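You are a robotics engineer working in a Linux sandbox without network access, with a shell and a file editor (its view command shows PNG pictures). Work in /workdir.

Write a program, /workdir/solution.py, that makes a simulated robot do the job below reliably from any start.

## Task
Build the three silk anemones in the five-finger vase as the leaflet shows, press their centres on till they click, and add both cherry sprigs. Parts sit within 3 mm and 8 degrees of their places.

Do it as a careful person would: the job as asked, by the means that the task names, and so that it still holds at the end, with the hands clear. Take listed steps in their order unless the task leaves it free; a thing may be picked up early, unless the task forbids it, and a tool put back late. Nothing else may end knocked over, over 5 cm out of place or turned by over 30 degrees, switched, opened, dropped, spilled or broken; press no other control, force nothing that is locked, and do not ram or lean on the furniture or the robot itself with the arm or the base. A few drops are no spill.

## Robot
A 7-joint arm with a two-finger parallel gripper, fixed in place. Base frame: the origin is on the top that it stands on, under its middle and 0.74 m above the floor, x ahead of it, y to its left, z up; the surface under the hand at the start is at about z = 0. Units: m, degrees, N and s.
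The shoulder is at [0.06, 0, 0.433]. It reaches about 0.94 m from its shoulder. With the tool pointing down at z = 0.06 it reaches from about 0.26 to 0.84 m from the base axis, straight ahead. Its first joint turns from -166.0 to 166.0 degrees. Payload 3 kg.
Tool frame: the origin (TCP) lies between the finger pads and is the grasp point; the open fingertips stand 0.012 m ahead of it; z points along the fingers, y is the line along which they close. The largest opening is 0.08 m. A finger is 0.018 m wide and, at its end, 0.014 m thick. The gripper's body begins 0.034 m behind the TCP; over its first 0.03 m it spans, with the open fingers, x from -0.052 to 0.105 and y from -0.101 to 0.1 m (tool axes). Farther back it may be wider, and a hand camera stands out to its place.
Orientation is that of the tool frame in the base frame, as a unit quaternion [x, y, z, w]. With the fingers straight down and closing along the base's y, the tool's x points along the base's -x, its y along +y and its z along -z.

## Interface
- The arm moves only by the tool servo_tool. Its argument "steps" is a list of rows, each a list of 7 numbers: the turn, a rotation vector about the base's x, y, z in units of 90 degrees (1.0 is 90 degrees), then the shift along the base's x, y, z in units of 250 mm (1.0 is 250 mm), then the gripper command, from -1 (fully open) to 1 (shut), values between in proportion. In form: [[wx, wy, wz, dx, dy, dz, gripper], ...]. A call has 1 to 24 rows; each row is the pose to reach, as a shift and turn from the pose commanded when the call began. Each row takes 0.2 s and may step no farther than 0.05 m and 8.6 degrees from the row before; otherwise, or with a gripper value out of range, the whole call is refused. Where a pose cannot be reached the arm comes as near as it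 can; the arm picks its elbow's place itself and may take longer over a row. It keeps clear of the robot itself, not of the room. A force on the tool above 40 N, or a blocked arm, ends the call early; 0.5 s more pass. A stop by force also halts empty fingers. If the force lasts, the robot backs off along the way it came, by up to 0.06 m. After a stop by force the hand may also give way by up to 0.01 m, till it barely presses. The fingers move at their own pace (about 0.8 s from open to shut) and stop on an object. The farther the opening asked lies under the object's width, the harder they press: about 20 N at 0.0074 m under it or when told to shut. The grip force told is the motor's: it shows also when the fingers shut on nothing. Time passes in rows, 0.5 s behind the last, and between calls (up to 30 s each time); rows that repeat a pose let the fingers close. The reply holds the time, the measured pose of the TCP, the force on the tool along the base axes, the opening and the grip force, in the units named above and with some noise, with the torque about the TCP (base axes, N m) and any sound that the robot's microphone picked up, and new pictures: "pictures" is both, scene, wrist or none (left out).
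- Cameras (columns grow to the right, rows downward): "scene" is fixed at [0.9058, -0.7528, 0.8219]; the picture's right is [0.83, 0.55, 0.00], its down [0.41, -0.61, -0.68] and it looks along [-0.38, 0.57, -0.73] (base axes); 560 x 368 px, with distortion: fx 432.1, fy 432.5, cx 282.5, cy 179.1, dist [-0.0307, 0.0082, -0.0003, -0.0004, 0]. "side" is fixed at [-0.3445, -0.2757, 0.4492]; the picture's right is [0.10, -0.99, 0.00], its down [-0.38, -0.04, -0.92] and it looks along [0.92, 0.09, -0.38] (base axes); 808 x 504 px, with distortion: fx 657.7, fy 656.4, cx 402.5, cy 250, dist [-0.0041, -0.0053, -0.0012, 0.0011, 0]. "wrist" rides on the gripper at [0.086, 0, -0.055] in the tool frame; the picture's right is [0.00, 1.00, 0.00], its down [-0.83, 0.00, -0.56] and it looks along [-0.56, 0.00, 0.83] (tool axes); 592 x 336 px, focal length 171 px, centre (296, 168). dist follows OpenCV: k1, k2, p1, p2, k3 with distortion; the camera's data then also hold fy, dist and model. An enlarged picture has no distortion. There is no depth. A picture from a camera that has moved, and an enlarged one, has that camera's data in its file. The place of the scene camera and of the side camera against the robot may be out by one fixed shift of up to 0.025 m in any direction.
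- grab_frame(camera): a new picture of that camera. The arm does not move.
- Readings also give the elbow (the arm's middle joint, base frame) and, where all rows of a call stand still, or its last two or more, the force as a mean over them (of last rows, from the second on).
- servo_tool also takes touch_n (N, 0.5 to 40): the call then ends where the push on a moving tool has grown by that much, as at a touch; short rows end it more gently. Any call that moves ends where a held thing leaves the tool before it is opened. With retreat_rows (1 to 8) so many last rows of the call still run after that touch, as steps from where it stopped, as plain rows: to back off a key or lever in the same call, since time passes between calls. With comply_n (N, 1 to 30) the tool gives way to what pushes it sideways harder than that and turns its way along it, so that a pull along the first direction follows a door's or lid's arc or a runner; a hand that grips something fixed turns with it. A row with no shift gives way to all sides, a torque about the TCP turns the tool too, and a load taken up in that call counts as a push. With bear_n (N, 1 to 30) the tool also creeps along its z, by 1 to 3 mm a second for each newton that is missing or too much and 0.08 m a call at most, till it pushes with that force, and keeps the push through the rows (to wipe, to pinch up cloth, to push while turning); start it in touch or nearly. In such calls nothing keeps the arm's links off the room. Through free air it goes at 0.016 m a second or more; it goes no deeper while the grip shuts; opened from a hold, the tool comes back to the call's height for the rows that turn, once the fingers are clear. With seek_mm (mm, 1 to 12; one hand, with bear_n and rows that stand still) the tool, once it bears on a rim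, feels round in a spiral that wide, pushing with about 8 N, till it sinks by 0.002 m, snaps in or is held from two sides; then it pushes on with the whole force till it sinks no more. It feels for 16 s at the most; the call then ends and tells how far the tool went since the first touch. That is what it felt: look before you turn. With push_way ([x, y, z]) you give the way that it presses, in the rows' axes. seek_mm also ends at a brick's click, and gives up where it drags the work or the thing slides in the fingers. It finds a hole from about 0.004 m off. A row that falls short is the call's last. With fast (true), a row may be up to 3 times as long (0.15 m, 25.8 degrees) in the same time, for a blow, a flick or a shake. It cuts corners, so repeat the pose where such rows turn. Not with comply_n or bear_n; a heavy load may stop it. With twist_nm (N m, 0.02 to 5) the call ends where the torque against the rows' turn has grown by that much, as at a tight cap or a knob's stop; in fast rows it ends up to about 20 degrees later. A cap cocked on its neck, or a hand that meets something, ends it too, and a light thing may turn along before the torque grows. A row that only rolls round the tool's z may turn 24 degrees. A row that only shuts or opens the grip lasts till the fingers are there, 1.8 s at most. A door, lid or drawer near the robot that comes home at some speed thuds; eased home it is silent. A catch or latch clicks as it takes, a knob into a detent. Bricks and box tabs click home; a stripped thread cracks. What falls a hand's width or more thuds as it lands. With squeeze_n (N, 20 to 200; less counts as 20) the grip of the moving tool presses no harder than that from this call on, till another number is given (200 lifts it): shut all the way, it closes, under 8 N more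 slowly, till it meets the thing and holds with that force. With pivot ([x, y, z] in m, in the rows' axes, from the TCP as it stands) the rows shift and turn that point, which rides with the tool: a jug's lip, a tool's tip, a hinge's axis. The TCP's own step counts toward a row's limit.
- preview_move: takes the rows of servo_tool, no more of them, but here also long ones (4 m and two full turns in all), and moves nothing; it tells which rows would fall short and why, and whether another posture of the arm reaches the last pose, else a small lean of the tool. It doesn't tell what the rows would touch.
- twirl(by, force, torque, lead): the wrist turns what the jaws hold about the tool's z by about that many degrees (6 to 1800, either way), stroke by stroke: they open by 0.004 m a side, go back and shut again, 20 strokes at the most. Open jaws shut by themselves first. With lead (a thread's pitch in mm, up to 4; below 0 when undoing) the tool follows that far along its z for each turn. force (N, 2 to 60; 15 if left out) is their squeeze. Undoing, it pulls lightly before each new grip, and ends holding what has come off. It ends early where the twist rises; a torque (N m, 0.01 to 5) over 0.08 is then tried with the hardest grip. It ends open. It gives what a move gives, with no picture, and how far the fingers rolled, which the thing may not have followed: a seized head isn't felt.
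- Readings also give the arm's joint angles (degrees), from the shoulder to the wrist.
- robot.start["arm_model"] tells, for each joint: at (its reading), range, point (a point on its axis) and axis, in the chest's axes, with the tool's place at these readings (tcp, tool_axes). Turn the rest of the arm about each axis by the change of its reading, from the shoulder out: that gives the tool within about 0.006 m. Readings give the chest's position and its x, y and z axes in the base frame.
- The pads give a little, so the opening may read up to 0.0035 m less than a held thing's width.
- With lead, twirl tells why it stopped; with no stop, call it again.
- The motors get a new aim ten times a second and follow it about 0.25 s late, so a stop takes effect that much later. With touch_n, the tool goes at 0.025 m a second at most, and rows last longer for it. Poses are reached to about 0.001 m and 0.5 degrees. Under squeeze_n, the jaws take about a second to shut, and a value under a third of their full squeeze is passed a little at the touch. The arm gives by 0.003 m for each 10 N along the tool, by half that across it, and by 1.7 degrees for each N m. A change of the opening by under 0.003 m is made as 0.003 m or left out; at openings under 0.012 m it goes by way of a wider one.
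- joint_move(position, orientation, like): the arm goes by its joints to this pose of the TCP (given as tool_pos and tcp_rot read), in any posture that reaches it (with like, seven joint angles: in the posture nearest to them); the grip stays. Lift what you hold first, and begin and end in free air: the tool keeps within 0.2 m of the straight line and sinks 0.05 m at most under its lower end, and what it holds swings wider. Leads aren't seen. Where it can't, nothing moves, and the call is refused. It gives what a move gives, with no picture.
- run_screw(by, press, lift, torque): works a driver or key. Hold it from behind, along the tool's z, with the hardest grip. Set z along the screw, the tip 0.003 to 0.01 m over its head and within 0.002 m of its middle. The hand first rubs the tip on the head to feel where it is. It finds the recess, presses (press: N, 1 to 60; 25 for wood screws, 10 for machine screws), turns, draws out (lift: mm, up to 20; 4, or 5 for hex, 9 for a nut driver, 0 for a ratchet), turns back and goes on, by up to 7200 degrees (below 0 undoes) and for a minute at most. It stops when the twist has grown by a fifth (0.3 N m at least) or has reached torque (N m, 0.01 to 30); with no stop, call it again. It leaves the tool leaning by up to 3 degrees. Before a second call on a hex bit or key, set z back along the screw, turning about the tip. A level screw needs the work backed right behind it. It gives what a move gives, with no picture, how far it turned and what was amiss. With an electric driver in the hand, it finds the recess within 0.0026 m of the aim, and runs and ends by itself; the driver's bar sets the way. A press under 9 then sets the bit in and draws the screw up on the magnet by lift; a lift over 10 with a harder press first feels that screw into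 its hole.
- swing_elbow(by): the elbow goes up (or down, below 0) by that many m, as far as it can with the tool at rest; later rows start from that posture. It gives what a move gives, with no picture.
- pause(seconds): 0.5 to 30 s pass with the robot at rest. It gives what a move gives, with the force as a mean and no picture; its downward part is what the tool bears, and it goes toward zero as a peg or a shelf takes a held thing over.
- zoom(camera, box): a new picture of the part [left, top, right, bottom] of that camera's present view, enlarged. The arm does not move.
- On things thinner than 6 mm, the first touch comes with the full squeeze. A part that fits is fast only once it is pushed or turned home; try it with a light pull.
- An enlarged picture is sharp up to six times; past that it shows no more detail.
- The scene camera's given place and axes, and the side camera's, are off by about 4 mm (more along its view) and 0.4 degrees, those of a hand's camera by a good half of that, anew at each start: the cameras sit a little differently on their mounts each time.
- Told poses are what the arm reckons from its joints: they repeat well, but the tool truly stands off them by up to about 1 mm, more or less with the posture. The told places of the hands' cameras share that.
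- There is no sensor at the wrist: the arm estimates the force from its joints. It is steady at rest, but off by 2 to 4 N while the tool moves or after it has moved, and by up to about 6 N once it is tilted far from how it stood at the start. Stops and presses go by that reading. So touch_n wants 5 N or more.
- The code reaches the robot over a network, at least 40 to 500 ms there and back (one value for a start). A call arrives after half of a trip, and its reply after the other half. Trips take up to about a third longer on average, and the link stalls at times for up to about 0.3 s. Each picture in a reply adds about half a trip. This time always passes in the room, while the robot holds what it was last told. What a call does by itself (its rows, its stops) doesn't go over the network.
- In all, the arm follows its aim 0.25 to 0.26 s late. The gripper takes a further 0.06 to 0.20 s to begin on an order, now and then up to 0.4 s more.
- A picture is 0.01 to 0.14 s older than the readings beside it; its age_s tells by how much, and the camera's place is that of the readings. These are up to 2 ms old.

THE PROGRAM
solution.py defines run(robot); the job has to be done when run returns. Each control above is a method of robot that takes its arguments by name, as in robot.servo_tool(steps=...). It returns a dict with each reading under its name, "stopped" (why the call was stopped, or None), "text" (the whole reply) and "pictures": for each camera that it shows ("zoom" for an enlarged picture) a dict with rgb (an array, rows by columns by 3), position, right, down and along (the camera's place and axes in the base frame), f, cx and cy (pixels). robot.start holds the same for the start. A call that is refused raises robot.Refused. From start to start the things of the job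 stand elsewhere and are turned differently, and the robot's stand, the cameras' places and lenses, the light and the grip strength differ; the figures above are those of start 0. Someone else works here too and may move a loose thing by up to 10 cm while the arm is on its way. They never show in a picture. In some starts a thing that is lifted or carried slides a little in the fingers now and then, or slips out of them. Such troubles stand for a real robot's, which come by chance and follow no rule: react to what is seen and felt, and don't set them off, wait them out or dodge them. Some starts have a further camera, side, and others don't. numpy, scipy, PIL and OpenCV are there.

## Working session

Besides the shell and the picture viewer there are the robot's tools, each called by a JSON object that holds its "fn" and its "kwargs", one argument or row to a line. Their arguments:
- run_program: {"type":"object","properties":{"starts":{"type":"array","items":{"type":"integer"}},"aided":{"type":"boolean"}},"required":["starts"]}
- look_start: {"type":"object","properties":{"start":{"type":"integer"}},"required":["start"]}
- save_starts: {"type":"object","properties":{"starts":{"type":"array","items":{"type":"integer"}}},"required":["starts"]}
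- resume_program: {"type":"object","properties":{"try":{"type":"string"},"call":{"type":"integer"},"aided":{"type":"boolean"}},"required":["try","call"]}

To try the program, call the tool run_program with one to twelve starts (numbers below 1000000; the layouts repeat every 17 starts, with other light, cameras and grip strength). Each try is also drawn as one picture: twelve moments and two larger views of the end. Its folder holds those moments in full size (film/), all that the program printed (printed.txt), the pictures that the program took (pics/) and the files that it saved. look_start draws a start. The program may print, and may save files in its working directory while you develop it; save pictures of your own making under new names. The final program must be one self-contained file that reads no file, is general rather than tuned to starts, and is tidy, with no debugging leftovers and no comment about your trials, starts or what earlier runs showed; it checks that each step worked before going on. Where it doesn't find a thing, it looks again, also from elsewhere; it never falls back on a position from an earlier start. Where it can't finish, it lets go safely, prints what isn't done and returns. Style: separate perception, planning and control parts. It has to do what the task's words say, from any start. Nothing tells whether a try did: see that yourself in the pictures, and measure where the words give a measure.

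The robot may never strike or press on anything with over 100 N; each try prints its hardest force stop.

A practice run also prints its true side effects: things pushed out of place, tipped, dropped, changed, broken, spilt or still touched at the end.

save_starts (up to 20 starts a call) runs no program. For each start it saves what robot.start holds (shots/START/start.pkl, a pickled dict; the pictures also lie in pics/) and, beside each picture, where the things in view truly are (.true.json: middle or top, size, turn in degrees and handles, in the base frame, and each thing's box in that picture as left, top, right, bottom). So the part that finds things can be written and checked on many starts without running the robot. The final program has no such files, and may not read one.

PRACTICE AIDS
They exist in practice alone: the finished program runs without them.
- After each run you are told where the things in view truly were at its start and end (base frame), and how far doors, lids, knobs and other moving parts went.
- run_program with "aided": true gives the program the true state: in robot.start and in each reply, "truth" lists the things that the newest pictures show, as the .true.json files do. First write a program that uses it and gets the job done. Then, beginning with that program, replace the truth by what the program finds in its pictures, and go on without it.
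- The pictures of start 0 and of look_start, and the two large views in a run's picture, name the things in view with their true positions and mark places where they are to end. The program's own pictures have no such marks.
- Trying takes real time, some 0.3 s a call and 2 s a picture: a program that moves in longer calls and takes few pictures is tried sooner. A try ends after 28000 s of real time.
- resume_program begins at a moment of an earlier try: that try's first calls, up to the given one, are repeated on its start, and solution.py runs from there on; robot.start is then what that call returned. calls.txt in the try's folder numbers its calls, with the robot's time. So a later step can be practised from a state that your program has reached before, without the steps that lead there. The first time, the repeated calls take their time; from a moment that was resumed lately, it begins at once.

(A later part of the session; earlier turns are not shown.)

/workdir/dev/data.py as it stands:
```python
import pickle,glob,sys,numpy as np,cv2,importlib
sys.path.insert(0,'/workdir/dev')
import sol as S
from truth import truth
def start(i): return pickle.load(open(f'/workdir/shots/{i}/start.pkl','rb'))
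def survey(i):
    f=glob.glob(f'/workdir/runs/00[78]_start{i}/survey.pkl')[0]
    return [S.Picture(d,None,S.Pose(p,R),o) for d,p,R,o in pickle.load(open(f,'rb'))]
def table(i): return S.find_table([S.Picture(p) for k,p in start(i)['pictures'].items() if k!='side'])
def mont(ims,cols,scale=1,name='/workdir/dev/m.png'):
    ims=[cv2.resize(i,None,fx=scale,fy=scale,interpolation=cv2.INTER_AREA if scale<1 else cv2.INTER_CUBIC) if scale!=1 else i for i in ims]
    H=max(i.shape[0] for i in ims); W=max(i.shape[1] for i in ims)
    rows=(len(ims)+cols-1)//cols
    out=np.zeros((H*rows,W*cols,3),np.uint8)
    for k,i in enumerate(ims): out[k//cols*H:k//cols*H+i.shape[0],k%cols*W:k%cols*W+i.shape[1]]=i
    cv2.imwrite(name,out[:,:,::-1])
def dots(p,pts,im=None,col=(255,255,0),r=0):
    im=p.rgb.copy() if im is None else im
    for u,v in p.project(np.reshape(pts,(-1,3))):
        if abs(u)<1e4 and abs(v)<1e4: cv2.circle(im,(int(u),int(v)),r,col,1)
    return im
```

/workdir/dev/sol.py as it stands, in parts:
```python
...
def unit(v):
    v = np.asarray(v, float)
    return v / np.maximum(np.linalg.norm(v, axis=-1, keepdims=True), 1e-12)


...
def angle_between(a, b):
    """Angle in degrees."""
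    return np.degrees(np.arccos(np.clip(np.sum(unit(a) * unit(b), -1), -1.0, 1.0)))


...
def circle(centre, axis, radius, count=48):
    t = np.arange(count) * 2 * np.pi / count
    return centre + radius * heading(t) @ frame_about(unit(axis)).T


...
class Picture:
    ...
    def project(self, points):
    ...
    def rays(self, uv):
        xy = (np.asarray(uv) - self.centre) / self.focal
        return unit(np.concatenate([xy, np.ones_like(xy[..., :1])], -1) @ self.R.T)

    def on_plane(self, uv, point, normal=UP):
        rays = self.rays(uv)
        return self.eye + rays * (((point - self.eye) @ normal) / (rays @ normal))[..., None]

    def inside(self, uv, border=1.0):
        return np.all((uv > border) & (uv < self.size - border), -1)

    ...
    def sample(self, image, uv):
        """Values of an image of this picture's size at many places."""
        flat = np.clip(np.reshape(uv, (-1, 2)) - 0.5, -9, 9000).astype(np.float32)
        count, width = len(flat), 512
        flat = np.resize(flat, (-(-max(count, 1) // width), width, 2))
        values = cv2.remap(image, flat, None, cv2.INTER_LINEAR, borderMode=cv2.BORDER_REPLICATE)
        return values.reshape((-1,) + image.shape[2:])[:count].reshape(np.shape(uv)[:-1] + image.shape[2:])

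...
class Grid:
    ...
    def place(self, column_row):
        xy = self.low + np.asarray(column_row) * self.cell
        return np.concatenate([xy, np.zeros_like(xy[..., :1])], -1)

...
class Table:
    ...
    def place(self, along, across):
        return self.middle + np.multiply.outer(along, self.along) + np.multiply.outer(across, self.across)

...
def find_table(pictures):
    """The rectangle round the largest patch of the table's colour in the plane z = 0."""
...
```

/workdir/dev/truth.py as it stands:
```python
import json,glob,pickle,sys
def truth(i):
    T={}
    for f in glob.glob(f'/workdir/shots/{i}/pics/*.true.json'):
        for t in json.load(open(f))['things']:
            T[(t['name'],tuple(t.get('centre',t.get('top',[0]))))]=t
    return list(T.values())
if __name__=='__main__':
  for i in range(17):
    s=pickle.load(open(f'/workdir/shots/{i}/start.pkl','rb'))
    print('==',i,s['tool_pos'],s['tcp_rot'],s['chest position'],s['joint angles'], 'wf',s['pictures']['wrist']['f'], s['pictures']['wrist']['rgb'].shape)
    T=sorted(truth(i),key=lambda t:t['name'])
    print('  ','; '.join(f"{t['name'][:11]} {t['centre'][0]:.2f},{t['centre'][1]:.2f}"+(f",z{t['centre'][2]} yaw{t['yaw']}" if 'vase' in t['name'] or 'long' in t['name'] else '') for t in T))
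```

View /workdir/dev/m.png

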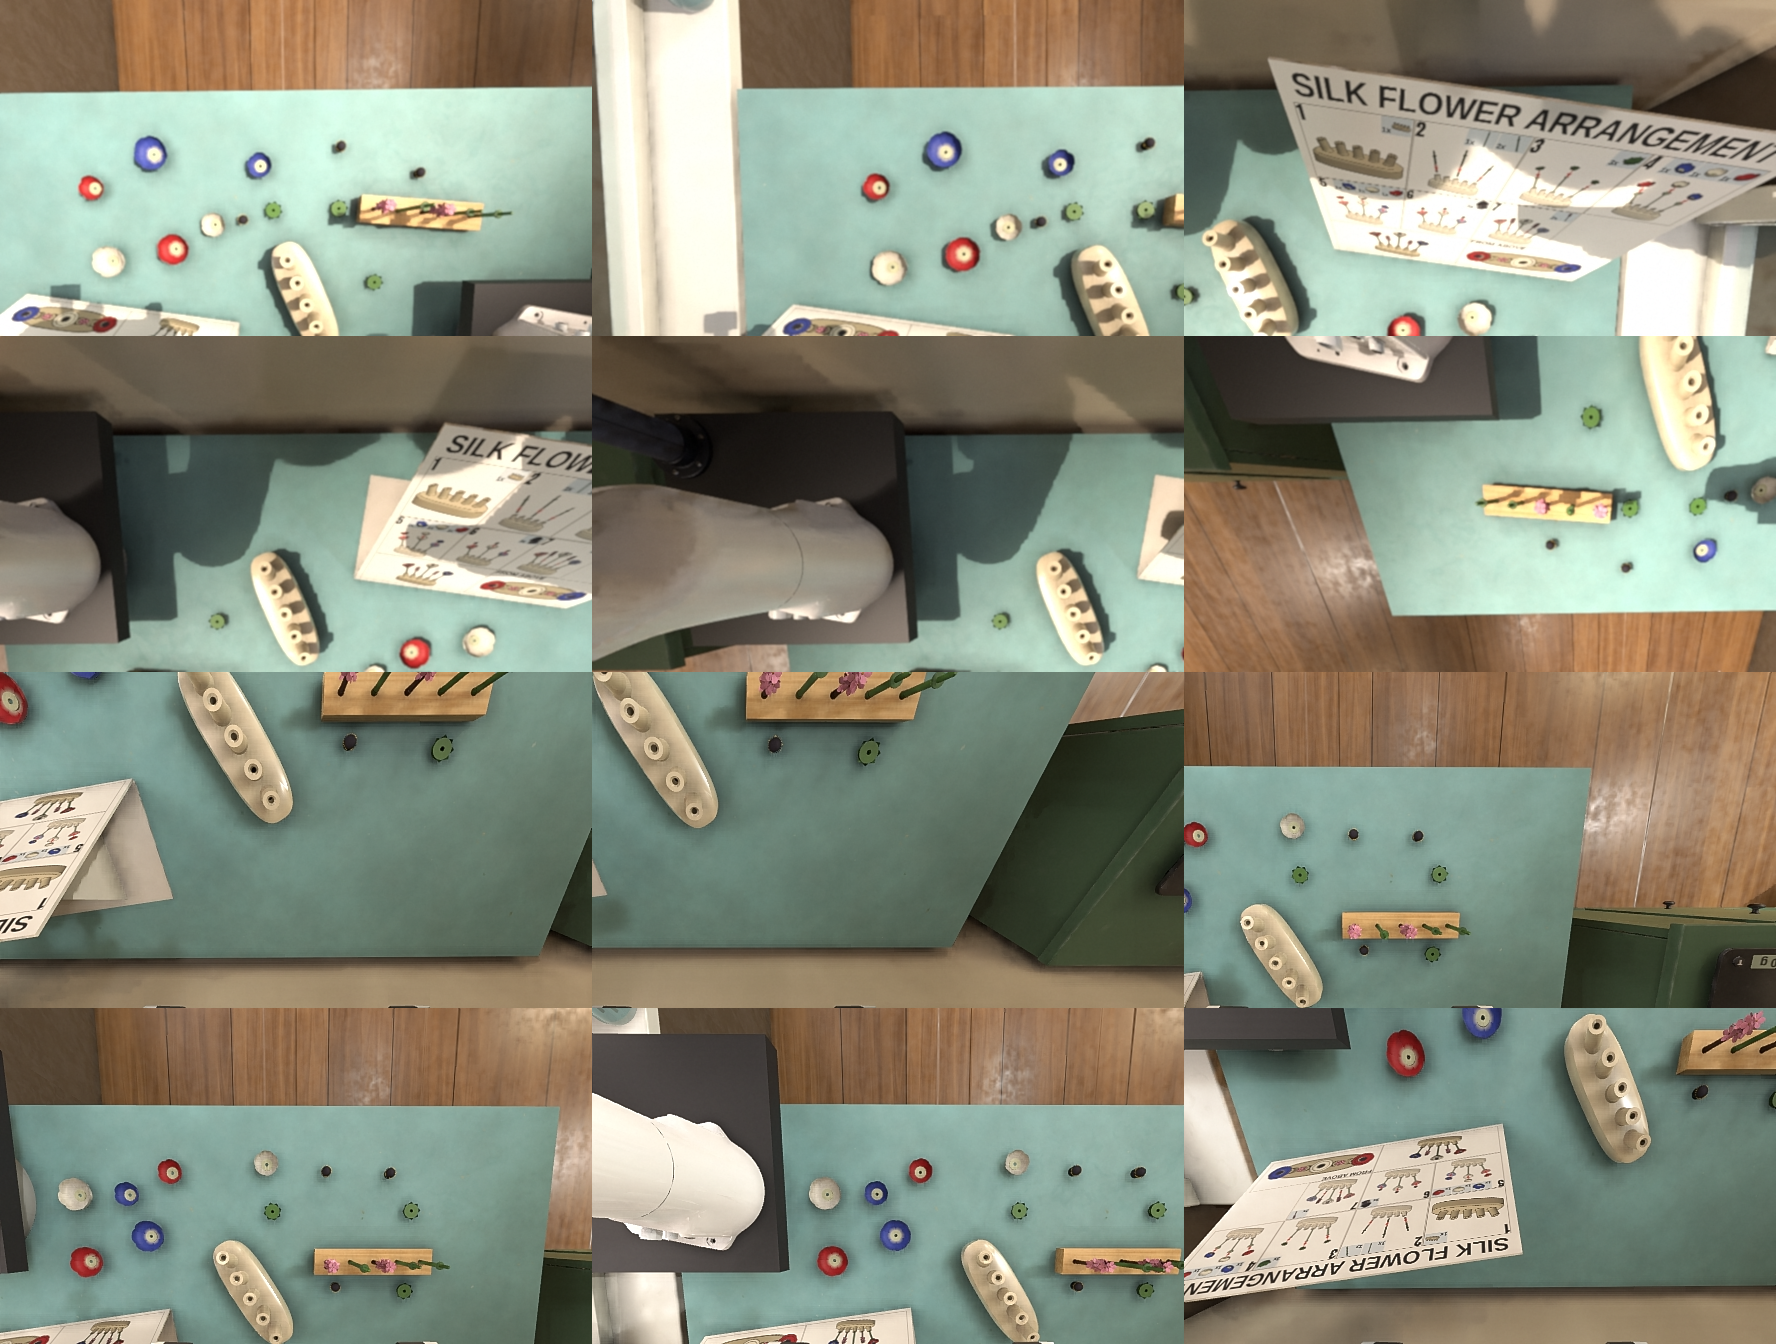

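```bash
cd /workdir/dev; cat > /tmp/a.py <<'E'
from data import *
np.set_printoptions(precision=4,suppress=True)
def tri(obs):
    A=np.zeros((3,3)); b=np.zeros(3)
    for p,u,v in obs:
        d=p.rays(np.array([u,v],float)); M=np.eye(3)-np.outer(d,d); A+=M; b+=M@p.eye
    return np.linalg.solve(A,b)
P=survey(0); Z=np.zeros(3)
TL=tri([(P[2],84,58),(P[3],444,88)]); BL=P[2].on_plane(np.array([149,249.]),Z); BL2=P[3].on_plane(np.array([355,242.]),Z); BR=P[2].on_plane(np.array([389,281.]),Z); FL=P[3].on_plane(np.array([369,141.]),Z)
print(TL,BL,BL2,BR,FL)
a=S.unit(BR-BL); b=np.cross(S.UP,a); M=np.stack([a,b,S.UP],1); print((np.array([TL,BR,FL,BL2])-BL)@M)
P=survey(1)
BL=P[5].on_plane(np.array([1503-1184,1124-1008.]),Z); BR=P[5].on_plane(np.array([1272-1184,1161-1008.]),Z); FL=P[0].on_plane(np.array([173,898-672.]),Z); BL2=P[0].on_plane(np.array([133,779-672.]),Z)
TL=tri([(P[5],1523-1184,1253-1008),(P[0],32,937-672)])
a=S.unit(BR-BL); b=np.cross(S.UP,a); M=np.stack([a,b,S.UP],1); print((np.array([TL,BR,FL,BL2])-BL)@M)
# ortho hull slices
ims=[]
for i in (0,1,3,5,8,13):
    P=survey(i); T=S.find_table(P); print(i,T.middle,T.along,T.half)
    c=0.002; u,v=np.meshgrid(np.arange(-0.65,0.65,c),np.arange(0.4,-0.4,-c))
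    X=T.place(u,v)+S.UP*0.006
    free=np.zeros(u.shape); seen=np.zeros(u.shape); col=np.zeros(u.shape+(3,))
    for p in P:
        uv=p.project(X); ins=p.inside(uv); free=np.maximum(free,ins*p.sample(p.table,uv)); seen+=ins; col+=ins[...,None]*p.sample(p.rgb,uv)
    col/=np.maximum(seen,1)[...,None]; col[free>0.5]=(0,90,90)
    ims.append(col.astype(np.uint8))
mont(ims,3)
E
python3 /tmp/a.py 2>&1 || PYTHONPATH=. python3 /tmp/a.py
```

```text
Traceback (most recent call last):
  File "/tmp/a.py", line 1, in <module>
    from data import *
ModuleNotFoundError: No module named 'data'Traceback (most recent call last):
  File "/tmp/a.py", line 1, in <module>
    from data import *
  File "/workdir/dev/data.py", line 1, in <module>
    import pickle,glob,sys,numpy as np,cv2,importlib
ModuleNotFoundError: No module named 'cv2'
```

View /workdir/dev/m.png

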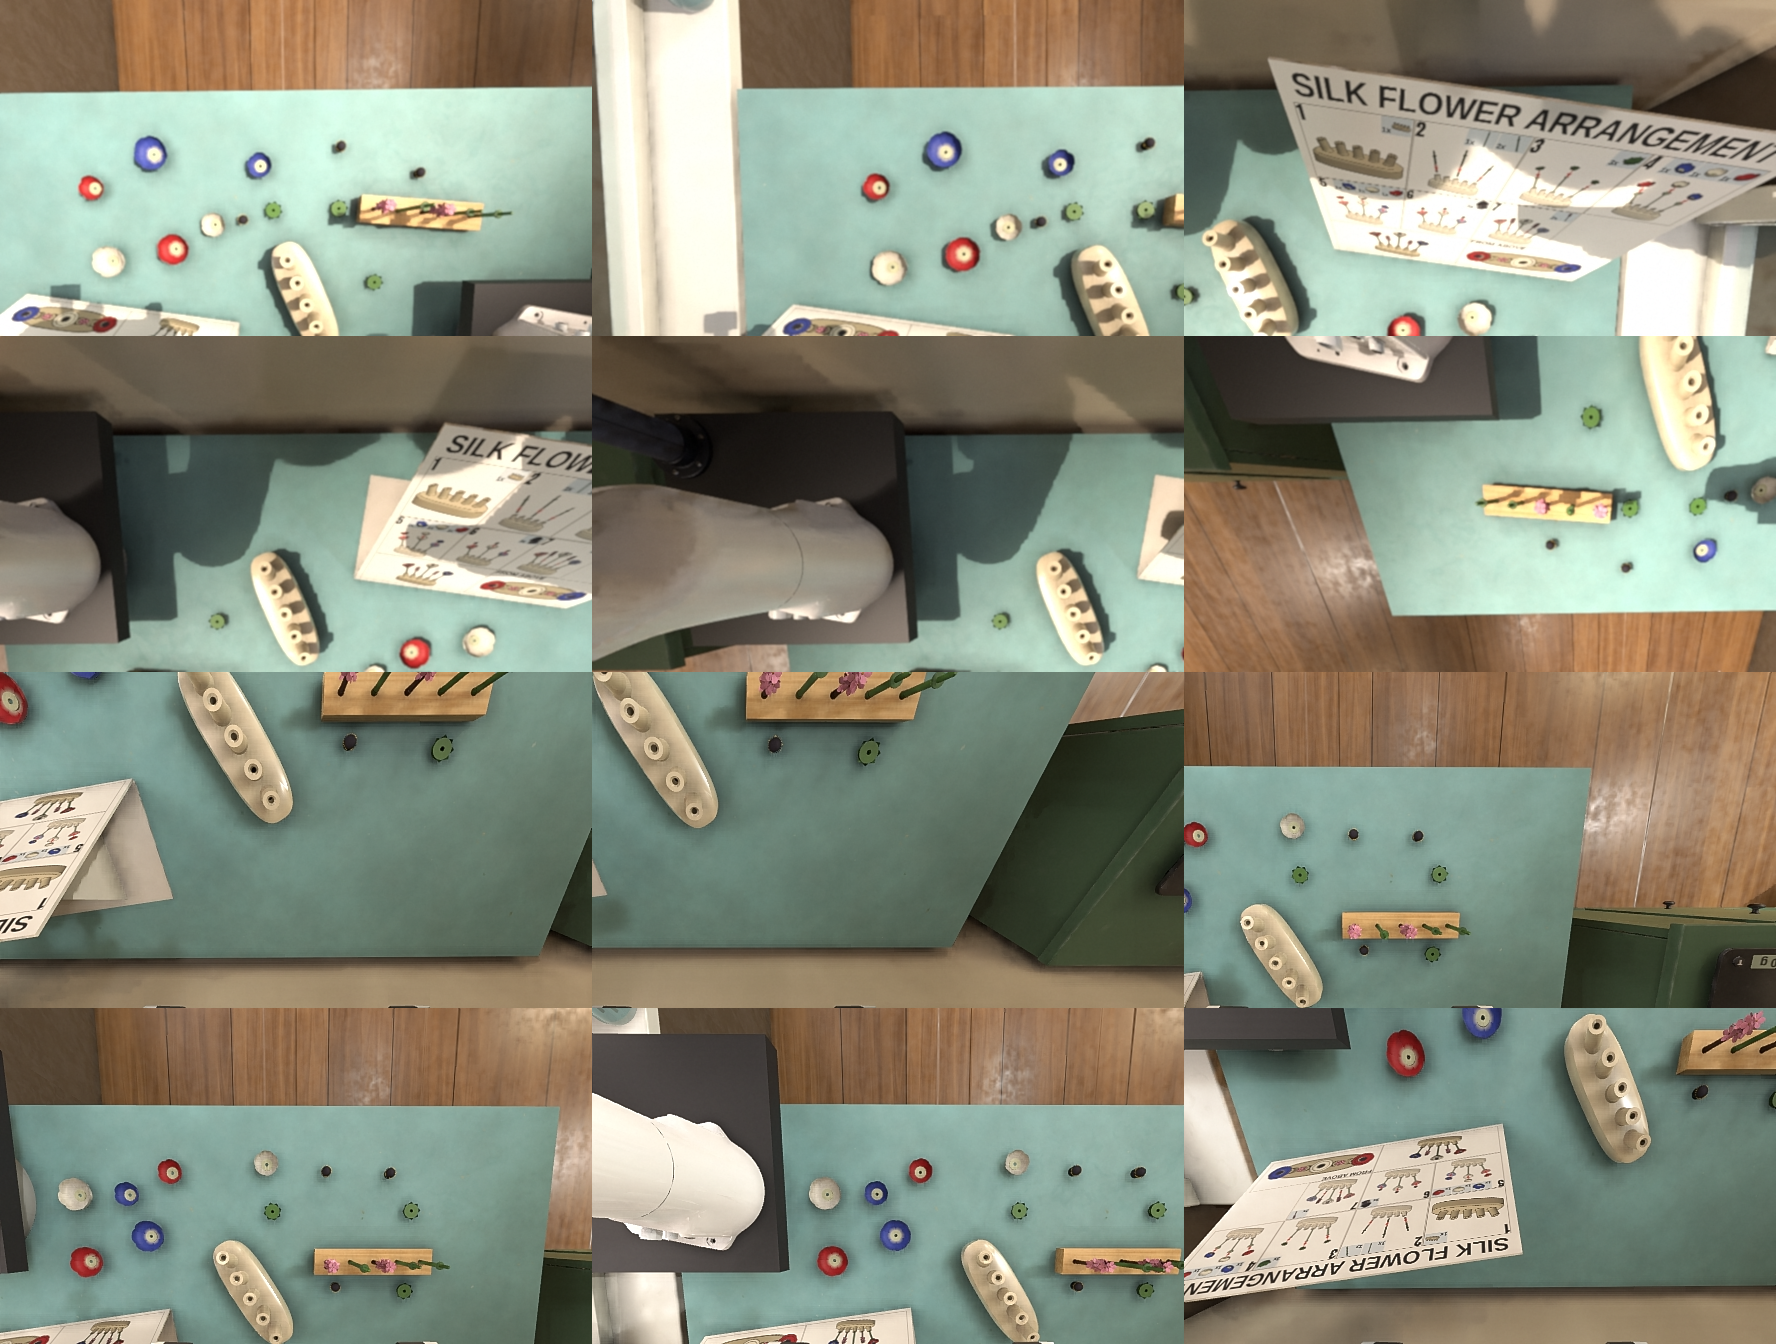

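```bash
cd /workdir/dev; cp /tmp/a.py a.py; python3 a.py
```

```text
[0.5648 0.117  0.265 ] [ 0.5395 -0.034   0.    ] [ 0.5464 -0.0314  0.    ] [ 0.9665 -0.094   0.    ] [0.5686 0.1565 0.    ]
[[ 0.004   0.1531  0.265 ]
 [ 0.4312 -0.      0.    ]
 [ 0.0023  0.1928  0.    ]
 [ 0.0065  0.0036  0.    ]]
[[-0.001   0.1498  0.2638]
 [ 0.4204 -0.      0.    ]
 [-0.0013  0.19    0.    ]
 [ 0.0009 -0.0001 -0.    ]]
0 [ 0.4473 -0.1202  0.    ] [1.     0.0044 0.    ] [0.6025 0.3517]
1 [ 0.4975 -0.18    0.    ] [1. 0. 0.] [0.5925 0.345 ]
3 [ 0.502  -0.0704  0.    ] [1.     0.0049 0.    ] [0.5986 0.3523]
5 [0.3749 0.3386 0.    ] [0.7029 0.7113 0.    ] [0.595  0.3487]
8 [0.4546 0.0281 0.    ] [1.     0.0043 0.    ] [0.596  0.3477]
13 [ 0.395 -0.115  0.   ] [1. 0. 0.] [0.605 0.35 ]
```

View /workdir/dev/m.png

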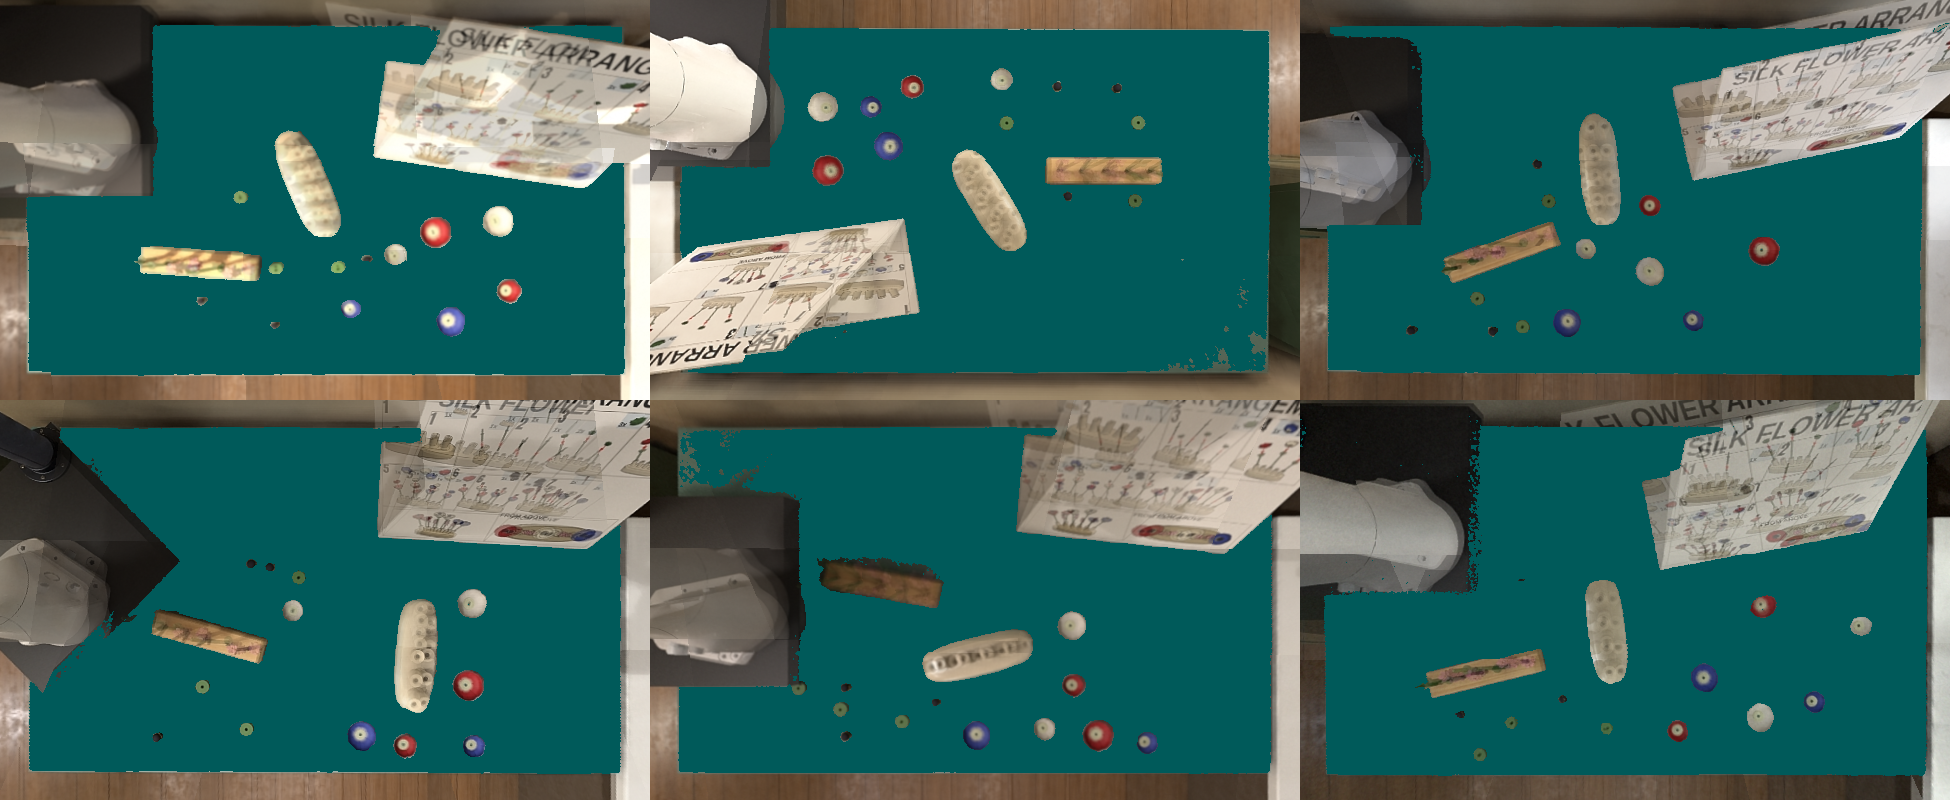

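```bash
cd /workdir/dev; cat > a.py <<'E'
from data import *
np.set_printoptions(precision=2,suppress=True,linewidth=200)
from scipy import ndimage
for i in range(17):
    P=survey(i); T=S.find_table(P); tr=truth(i)
    c=0.004; u,v=np.meshgrid(np.arange(-0.57,0.57,c),np.arange(0.32,-0.32,-c)); X=T.place(u,v)
    tab=[]; ob={}
    for p in P:
        uv=p.project(X); ins=p.inside(uv,3); t=p.sample(p.tones,uv)
        m=p.sample(p.table,uv)>0.5
        m=ndimage.binary_erosion(m,iterations=2)&ins
        tab.append(t[m])
        for o in tr:
            c3=np.array(o['centre']); n=o['name']
            if S.angle_between(p.eye-c3,S.UP)>35: continue
            r={'calyx':0.008,'large petal ring':0.021,'small petal ring':0.016,'flower centre':0.002}.get(n)
            if r:
                q=p.project(S.circle(c3,S.UP,r,16))
                if p.inside(q,3).all():
                    m=np.median(p.sample(p.tones,q),0)
                    if 'ring' in n: n='red' if m[0]<-0.45 else 'blue' if m[1]>0.2 else 'white'
                    ob.setdefault(n[:6],[]).append(m)
    tab=np.vstack(tab); med=np.median(tab,0); dark=tab[tab[:,2]<np.percentile(tab[:,2],4)]
    print(i,'T',med,'dk',np.median(dark,0),' '.join(k+str(np.median(v,0)) for k,v in sorted(ob.items())))
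E
python3 a.py
```

```text
0 T [ 0.17 -0.08  5.34] dk [ 0.21 -0.03  4.19] blue[0.06 0.44 5.12] calyx[ 0.19 -0.51  5.15] flower[-0.12 -0.02  4.23] red[-1.04 -0.07  5.34] white[-0.07 -0.14  5.53]
1 T [ 0.2  -0.08  4.95] dk [ 0.17 -0.13  4.64] blue[0.13 0.65 4.82] calyx[ 0.21 -0.46  4.82] flower[-0.11  0.02  4.05] red[-1.25 -0.03  4.91] white[-0.06 -0.13  5.19]
2 T [ 0.2  -0.07  4.79] dk [ 0.18 -0.1   4.31] blue[0.12 0.71 4.49] calyx[ 0.26 -0.65  4.39] flower[-0.16  0.05  3.75] red[-1.53 -0.03  4.73] white[-0.09 -0.13  5.06]
3 T [ 0.24 -0.04  4.79] dk [ 0.21 -0.08  4.19] blue[0.12 0.61 4.59] calyx[ 0.23 -0.53  4.59] flower[-0.11  0.11  3.64] red[-1.27 -0.03  4.73] white[-0.07 -0.11  4.99]
4 T [ 0.25 -0.04  4.92] dk [ 0.22 -0.08  4.36] blue[0.17 0.62 4.72] calyx[ 0.31 -0.57  4.67] flower[-0.05  0.07  3.98] red[-1.18 -0.01  4.78] white[-0.04 -0.1   5.1 ]
5 T [ 0.22 -0.04  5.  ] dk [ 0.19 -0.11  3.98] blue[0.13 0.52 4.81] calyx[ 0.26 -0.44  4.7 ] flower[-0.02 -0.09  3.83] red[-0.97 -0.01  4.9 ] white[-0.05 -0.1   5.1 ]
6 T [ 0.2  -0.07  5.05] dk [ 0.21 -0.05  4.42] blue[0.09 0.59 4.71] calyx[ 0.24 -0.55  4.71] flower[-0.14 -0.03  3.59] red[-1.12 -0.05  4.92] white[-0.08 -0.15  5.22]
7 T [ 0.2  -0.08  4.91] dk [ 0.21 -0.04  3.97] blue[0.09 0.58 4.56] calyx[ 0.22 -0.51  4.72] flower[-0.13  0.    3.66] red[-1.1  -0.11  4.83] white[-0.08 -0.15  5.09]
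8 T [ 0.2  -0.05  4.85] dk [ 0.18 -0.11  4.05] blue[0.1  0.61 4.7 ] calyx[ 0.17 -0.38  4.71] flower[-0.12  0.05  3.81] red[-1.08 -0.03  4.74] white[-0.08 -0.1   5.09]
9 T [ 0.22 -0.08  4.81] dk [ 0.21 -0.1   4.32] blue[0.13 0.64 4.45] calyx[ 0.27 -0.58  4.55] flower[-0.14  0.08  3.68] red[-1.32 -0.02  4.76] white[-0.07 -0.14  4.99]
10 T [ 0.29 -0.01  4.84] dk [ 0.29 -0.    4.22] blue[0.18 0.66 4.62] calyx[ 0.29 -0.45  4.69] flower[-0.02  0.11  3.76] red[-1.1   0.02  4.62] white[-0.01 -0.08  4.97]
11 T [ 0.25 -0.03  4.81] dk [ 0.23 -0.06  4.25] blue[0.16 0.7  4.62] calyx[ 0.26 -0.45  4.54] flower[-0.12  0.1   3.6 ] red[-1.04  0.    4.72] white[-0.03 -0.09  5.  ]
12 T [ 0.25 -0.03  4.91] dk [ 0.23 -0.06  4.19] blue[0.16 0.47 4.61] calyx[ 0.27 -0.45  4.68] flower[-0.05  0.09  3.88] red[-0.87 -0.01  4.7 ] white[-0.03 -0.08  5.  ]
13 T [ 0.28 -0.02  4.84] dk [ 0.26 -0.08  4.14] blue[0.18 0.63 4.61] calyx[ 0.31 -0.42  4.58] flower[-0.06 -0.14  3.7 ] red[-1.05  0.01  4.68] white[-0.01 -0.09  5.04]
14 T [ 0.27 -0.08  4.75] dk [ 0.28 -0.08  4.2 ] blue[0.16 0.61 4.6 ] calyx[ 0.32 -0.6   4.45] flower[-0.12 -0.09  3.54] red[-1.13 -0.07  4.62] white[-0.02 -0.15  4.96]
15 T [ 0.23 -0.05  4.89] dk [ 0.22 -0.06  4.15] blue[0.11 0.61 4.67] calyx[ 0.25 -0.49  4.71] flower[-0.1   0.05  3.8 ] red[-1.13 -0.02  4.9 ] white[-0.06 -0.13  5.16]
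16 T [ 0.22 -0.06  4.83] dk [ 0.21 -0.03  3.99] blue[0.12 0.62 4.59] calyx[ 0.24 -0.52  4.47] flower[-0.13  0.05  3.57] red[-1.1  -0.03  4.76] white[-0.07 -0.13  5.01]
```

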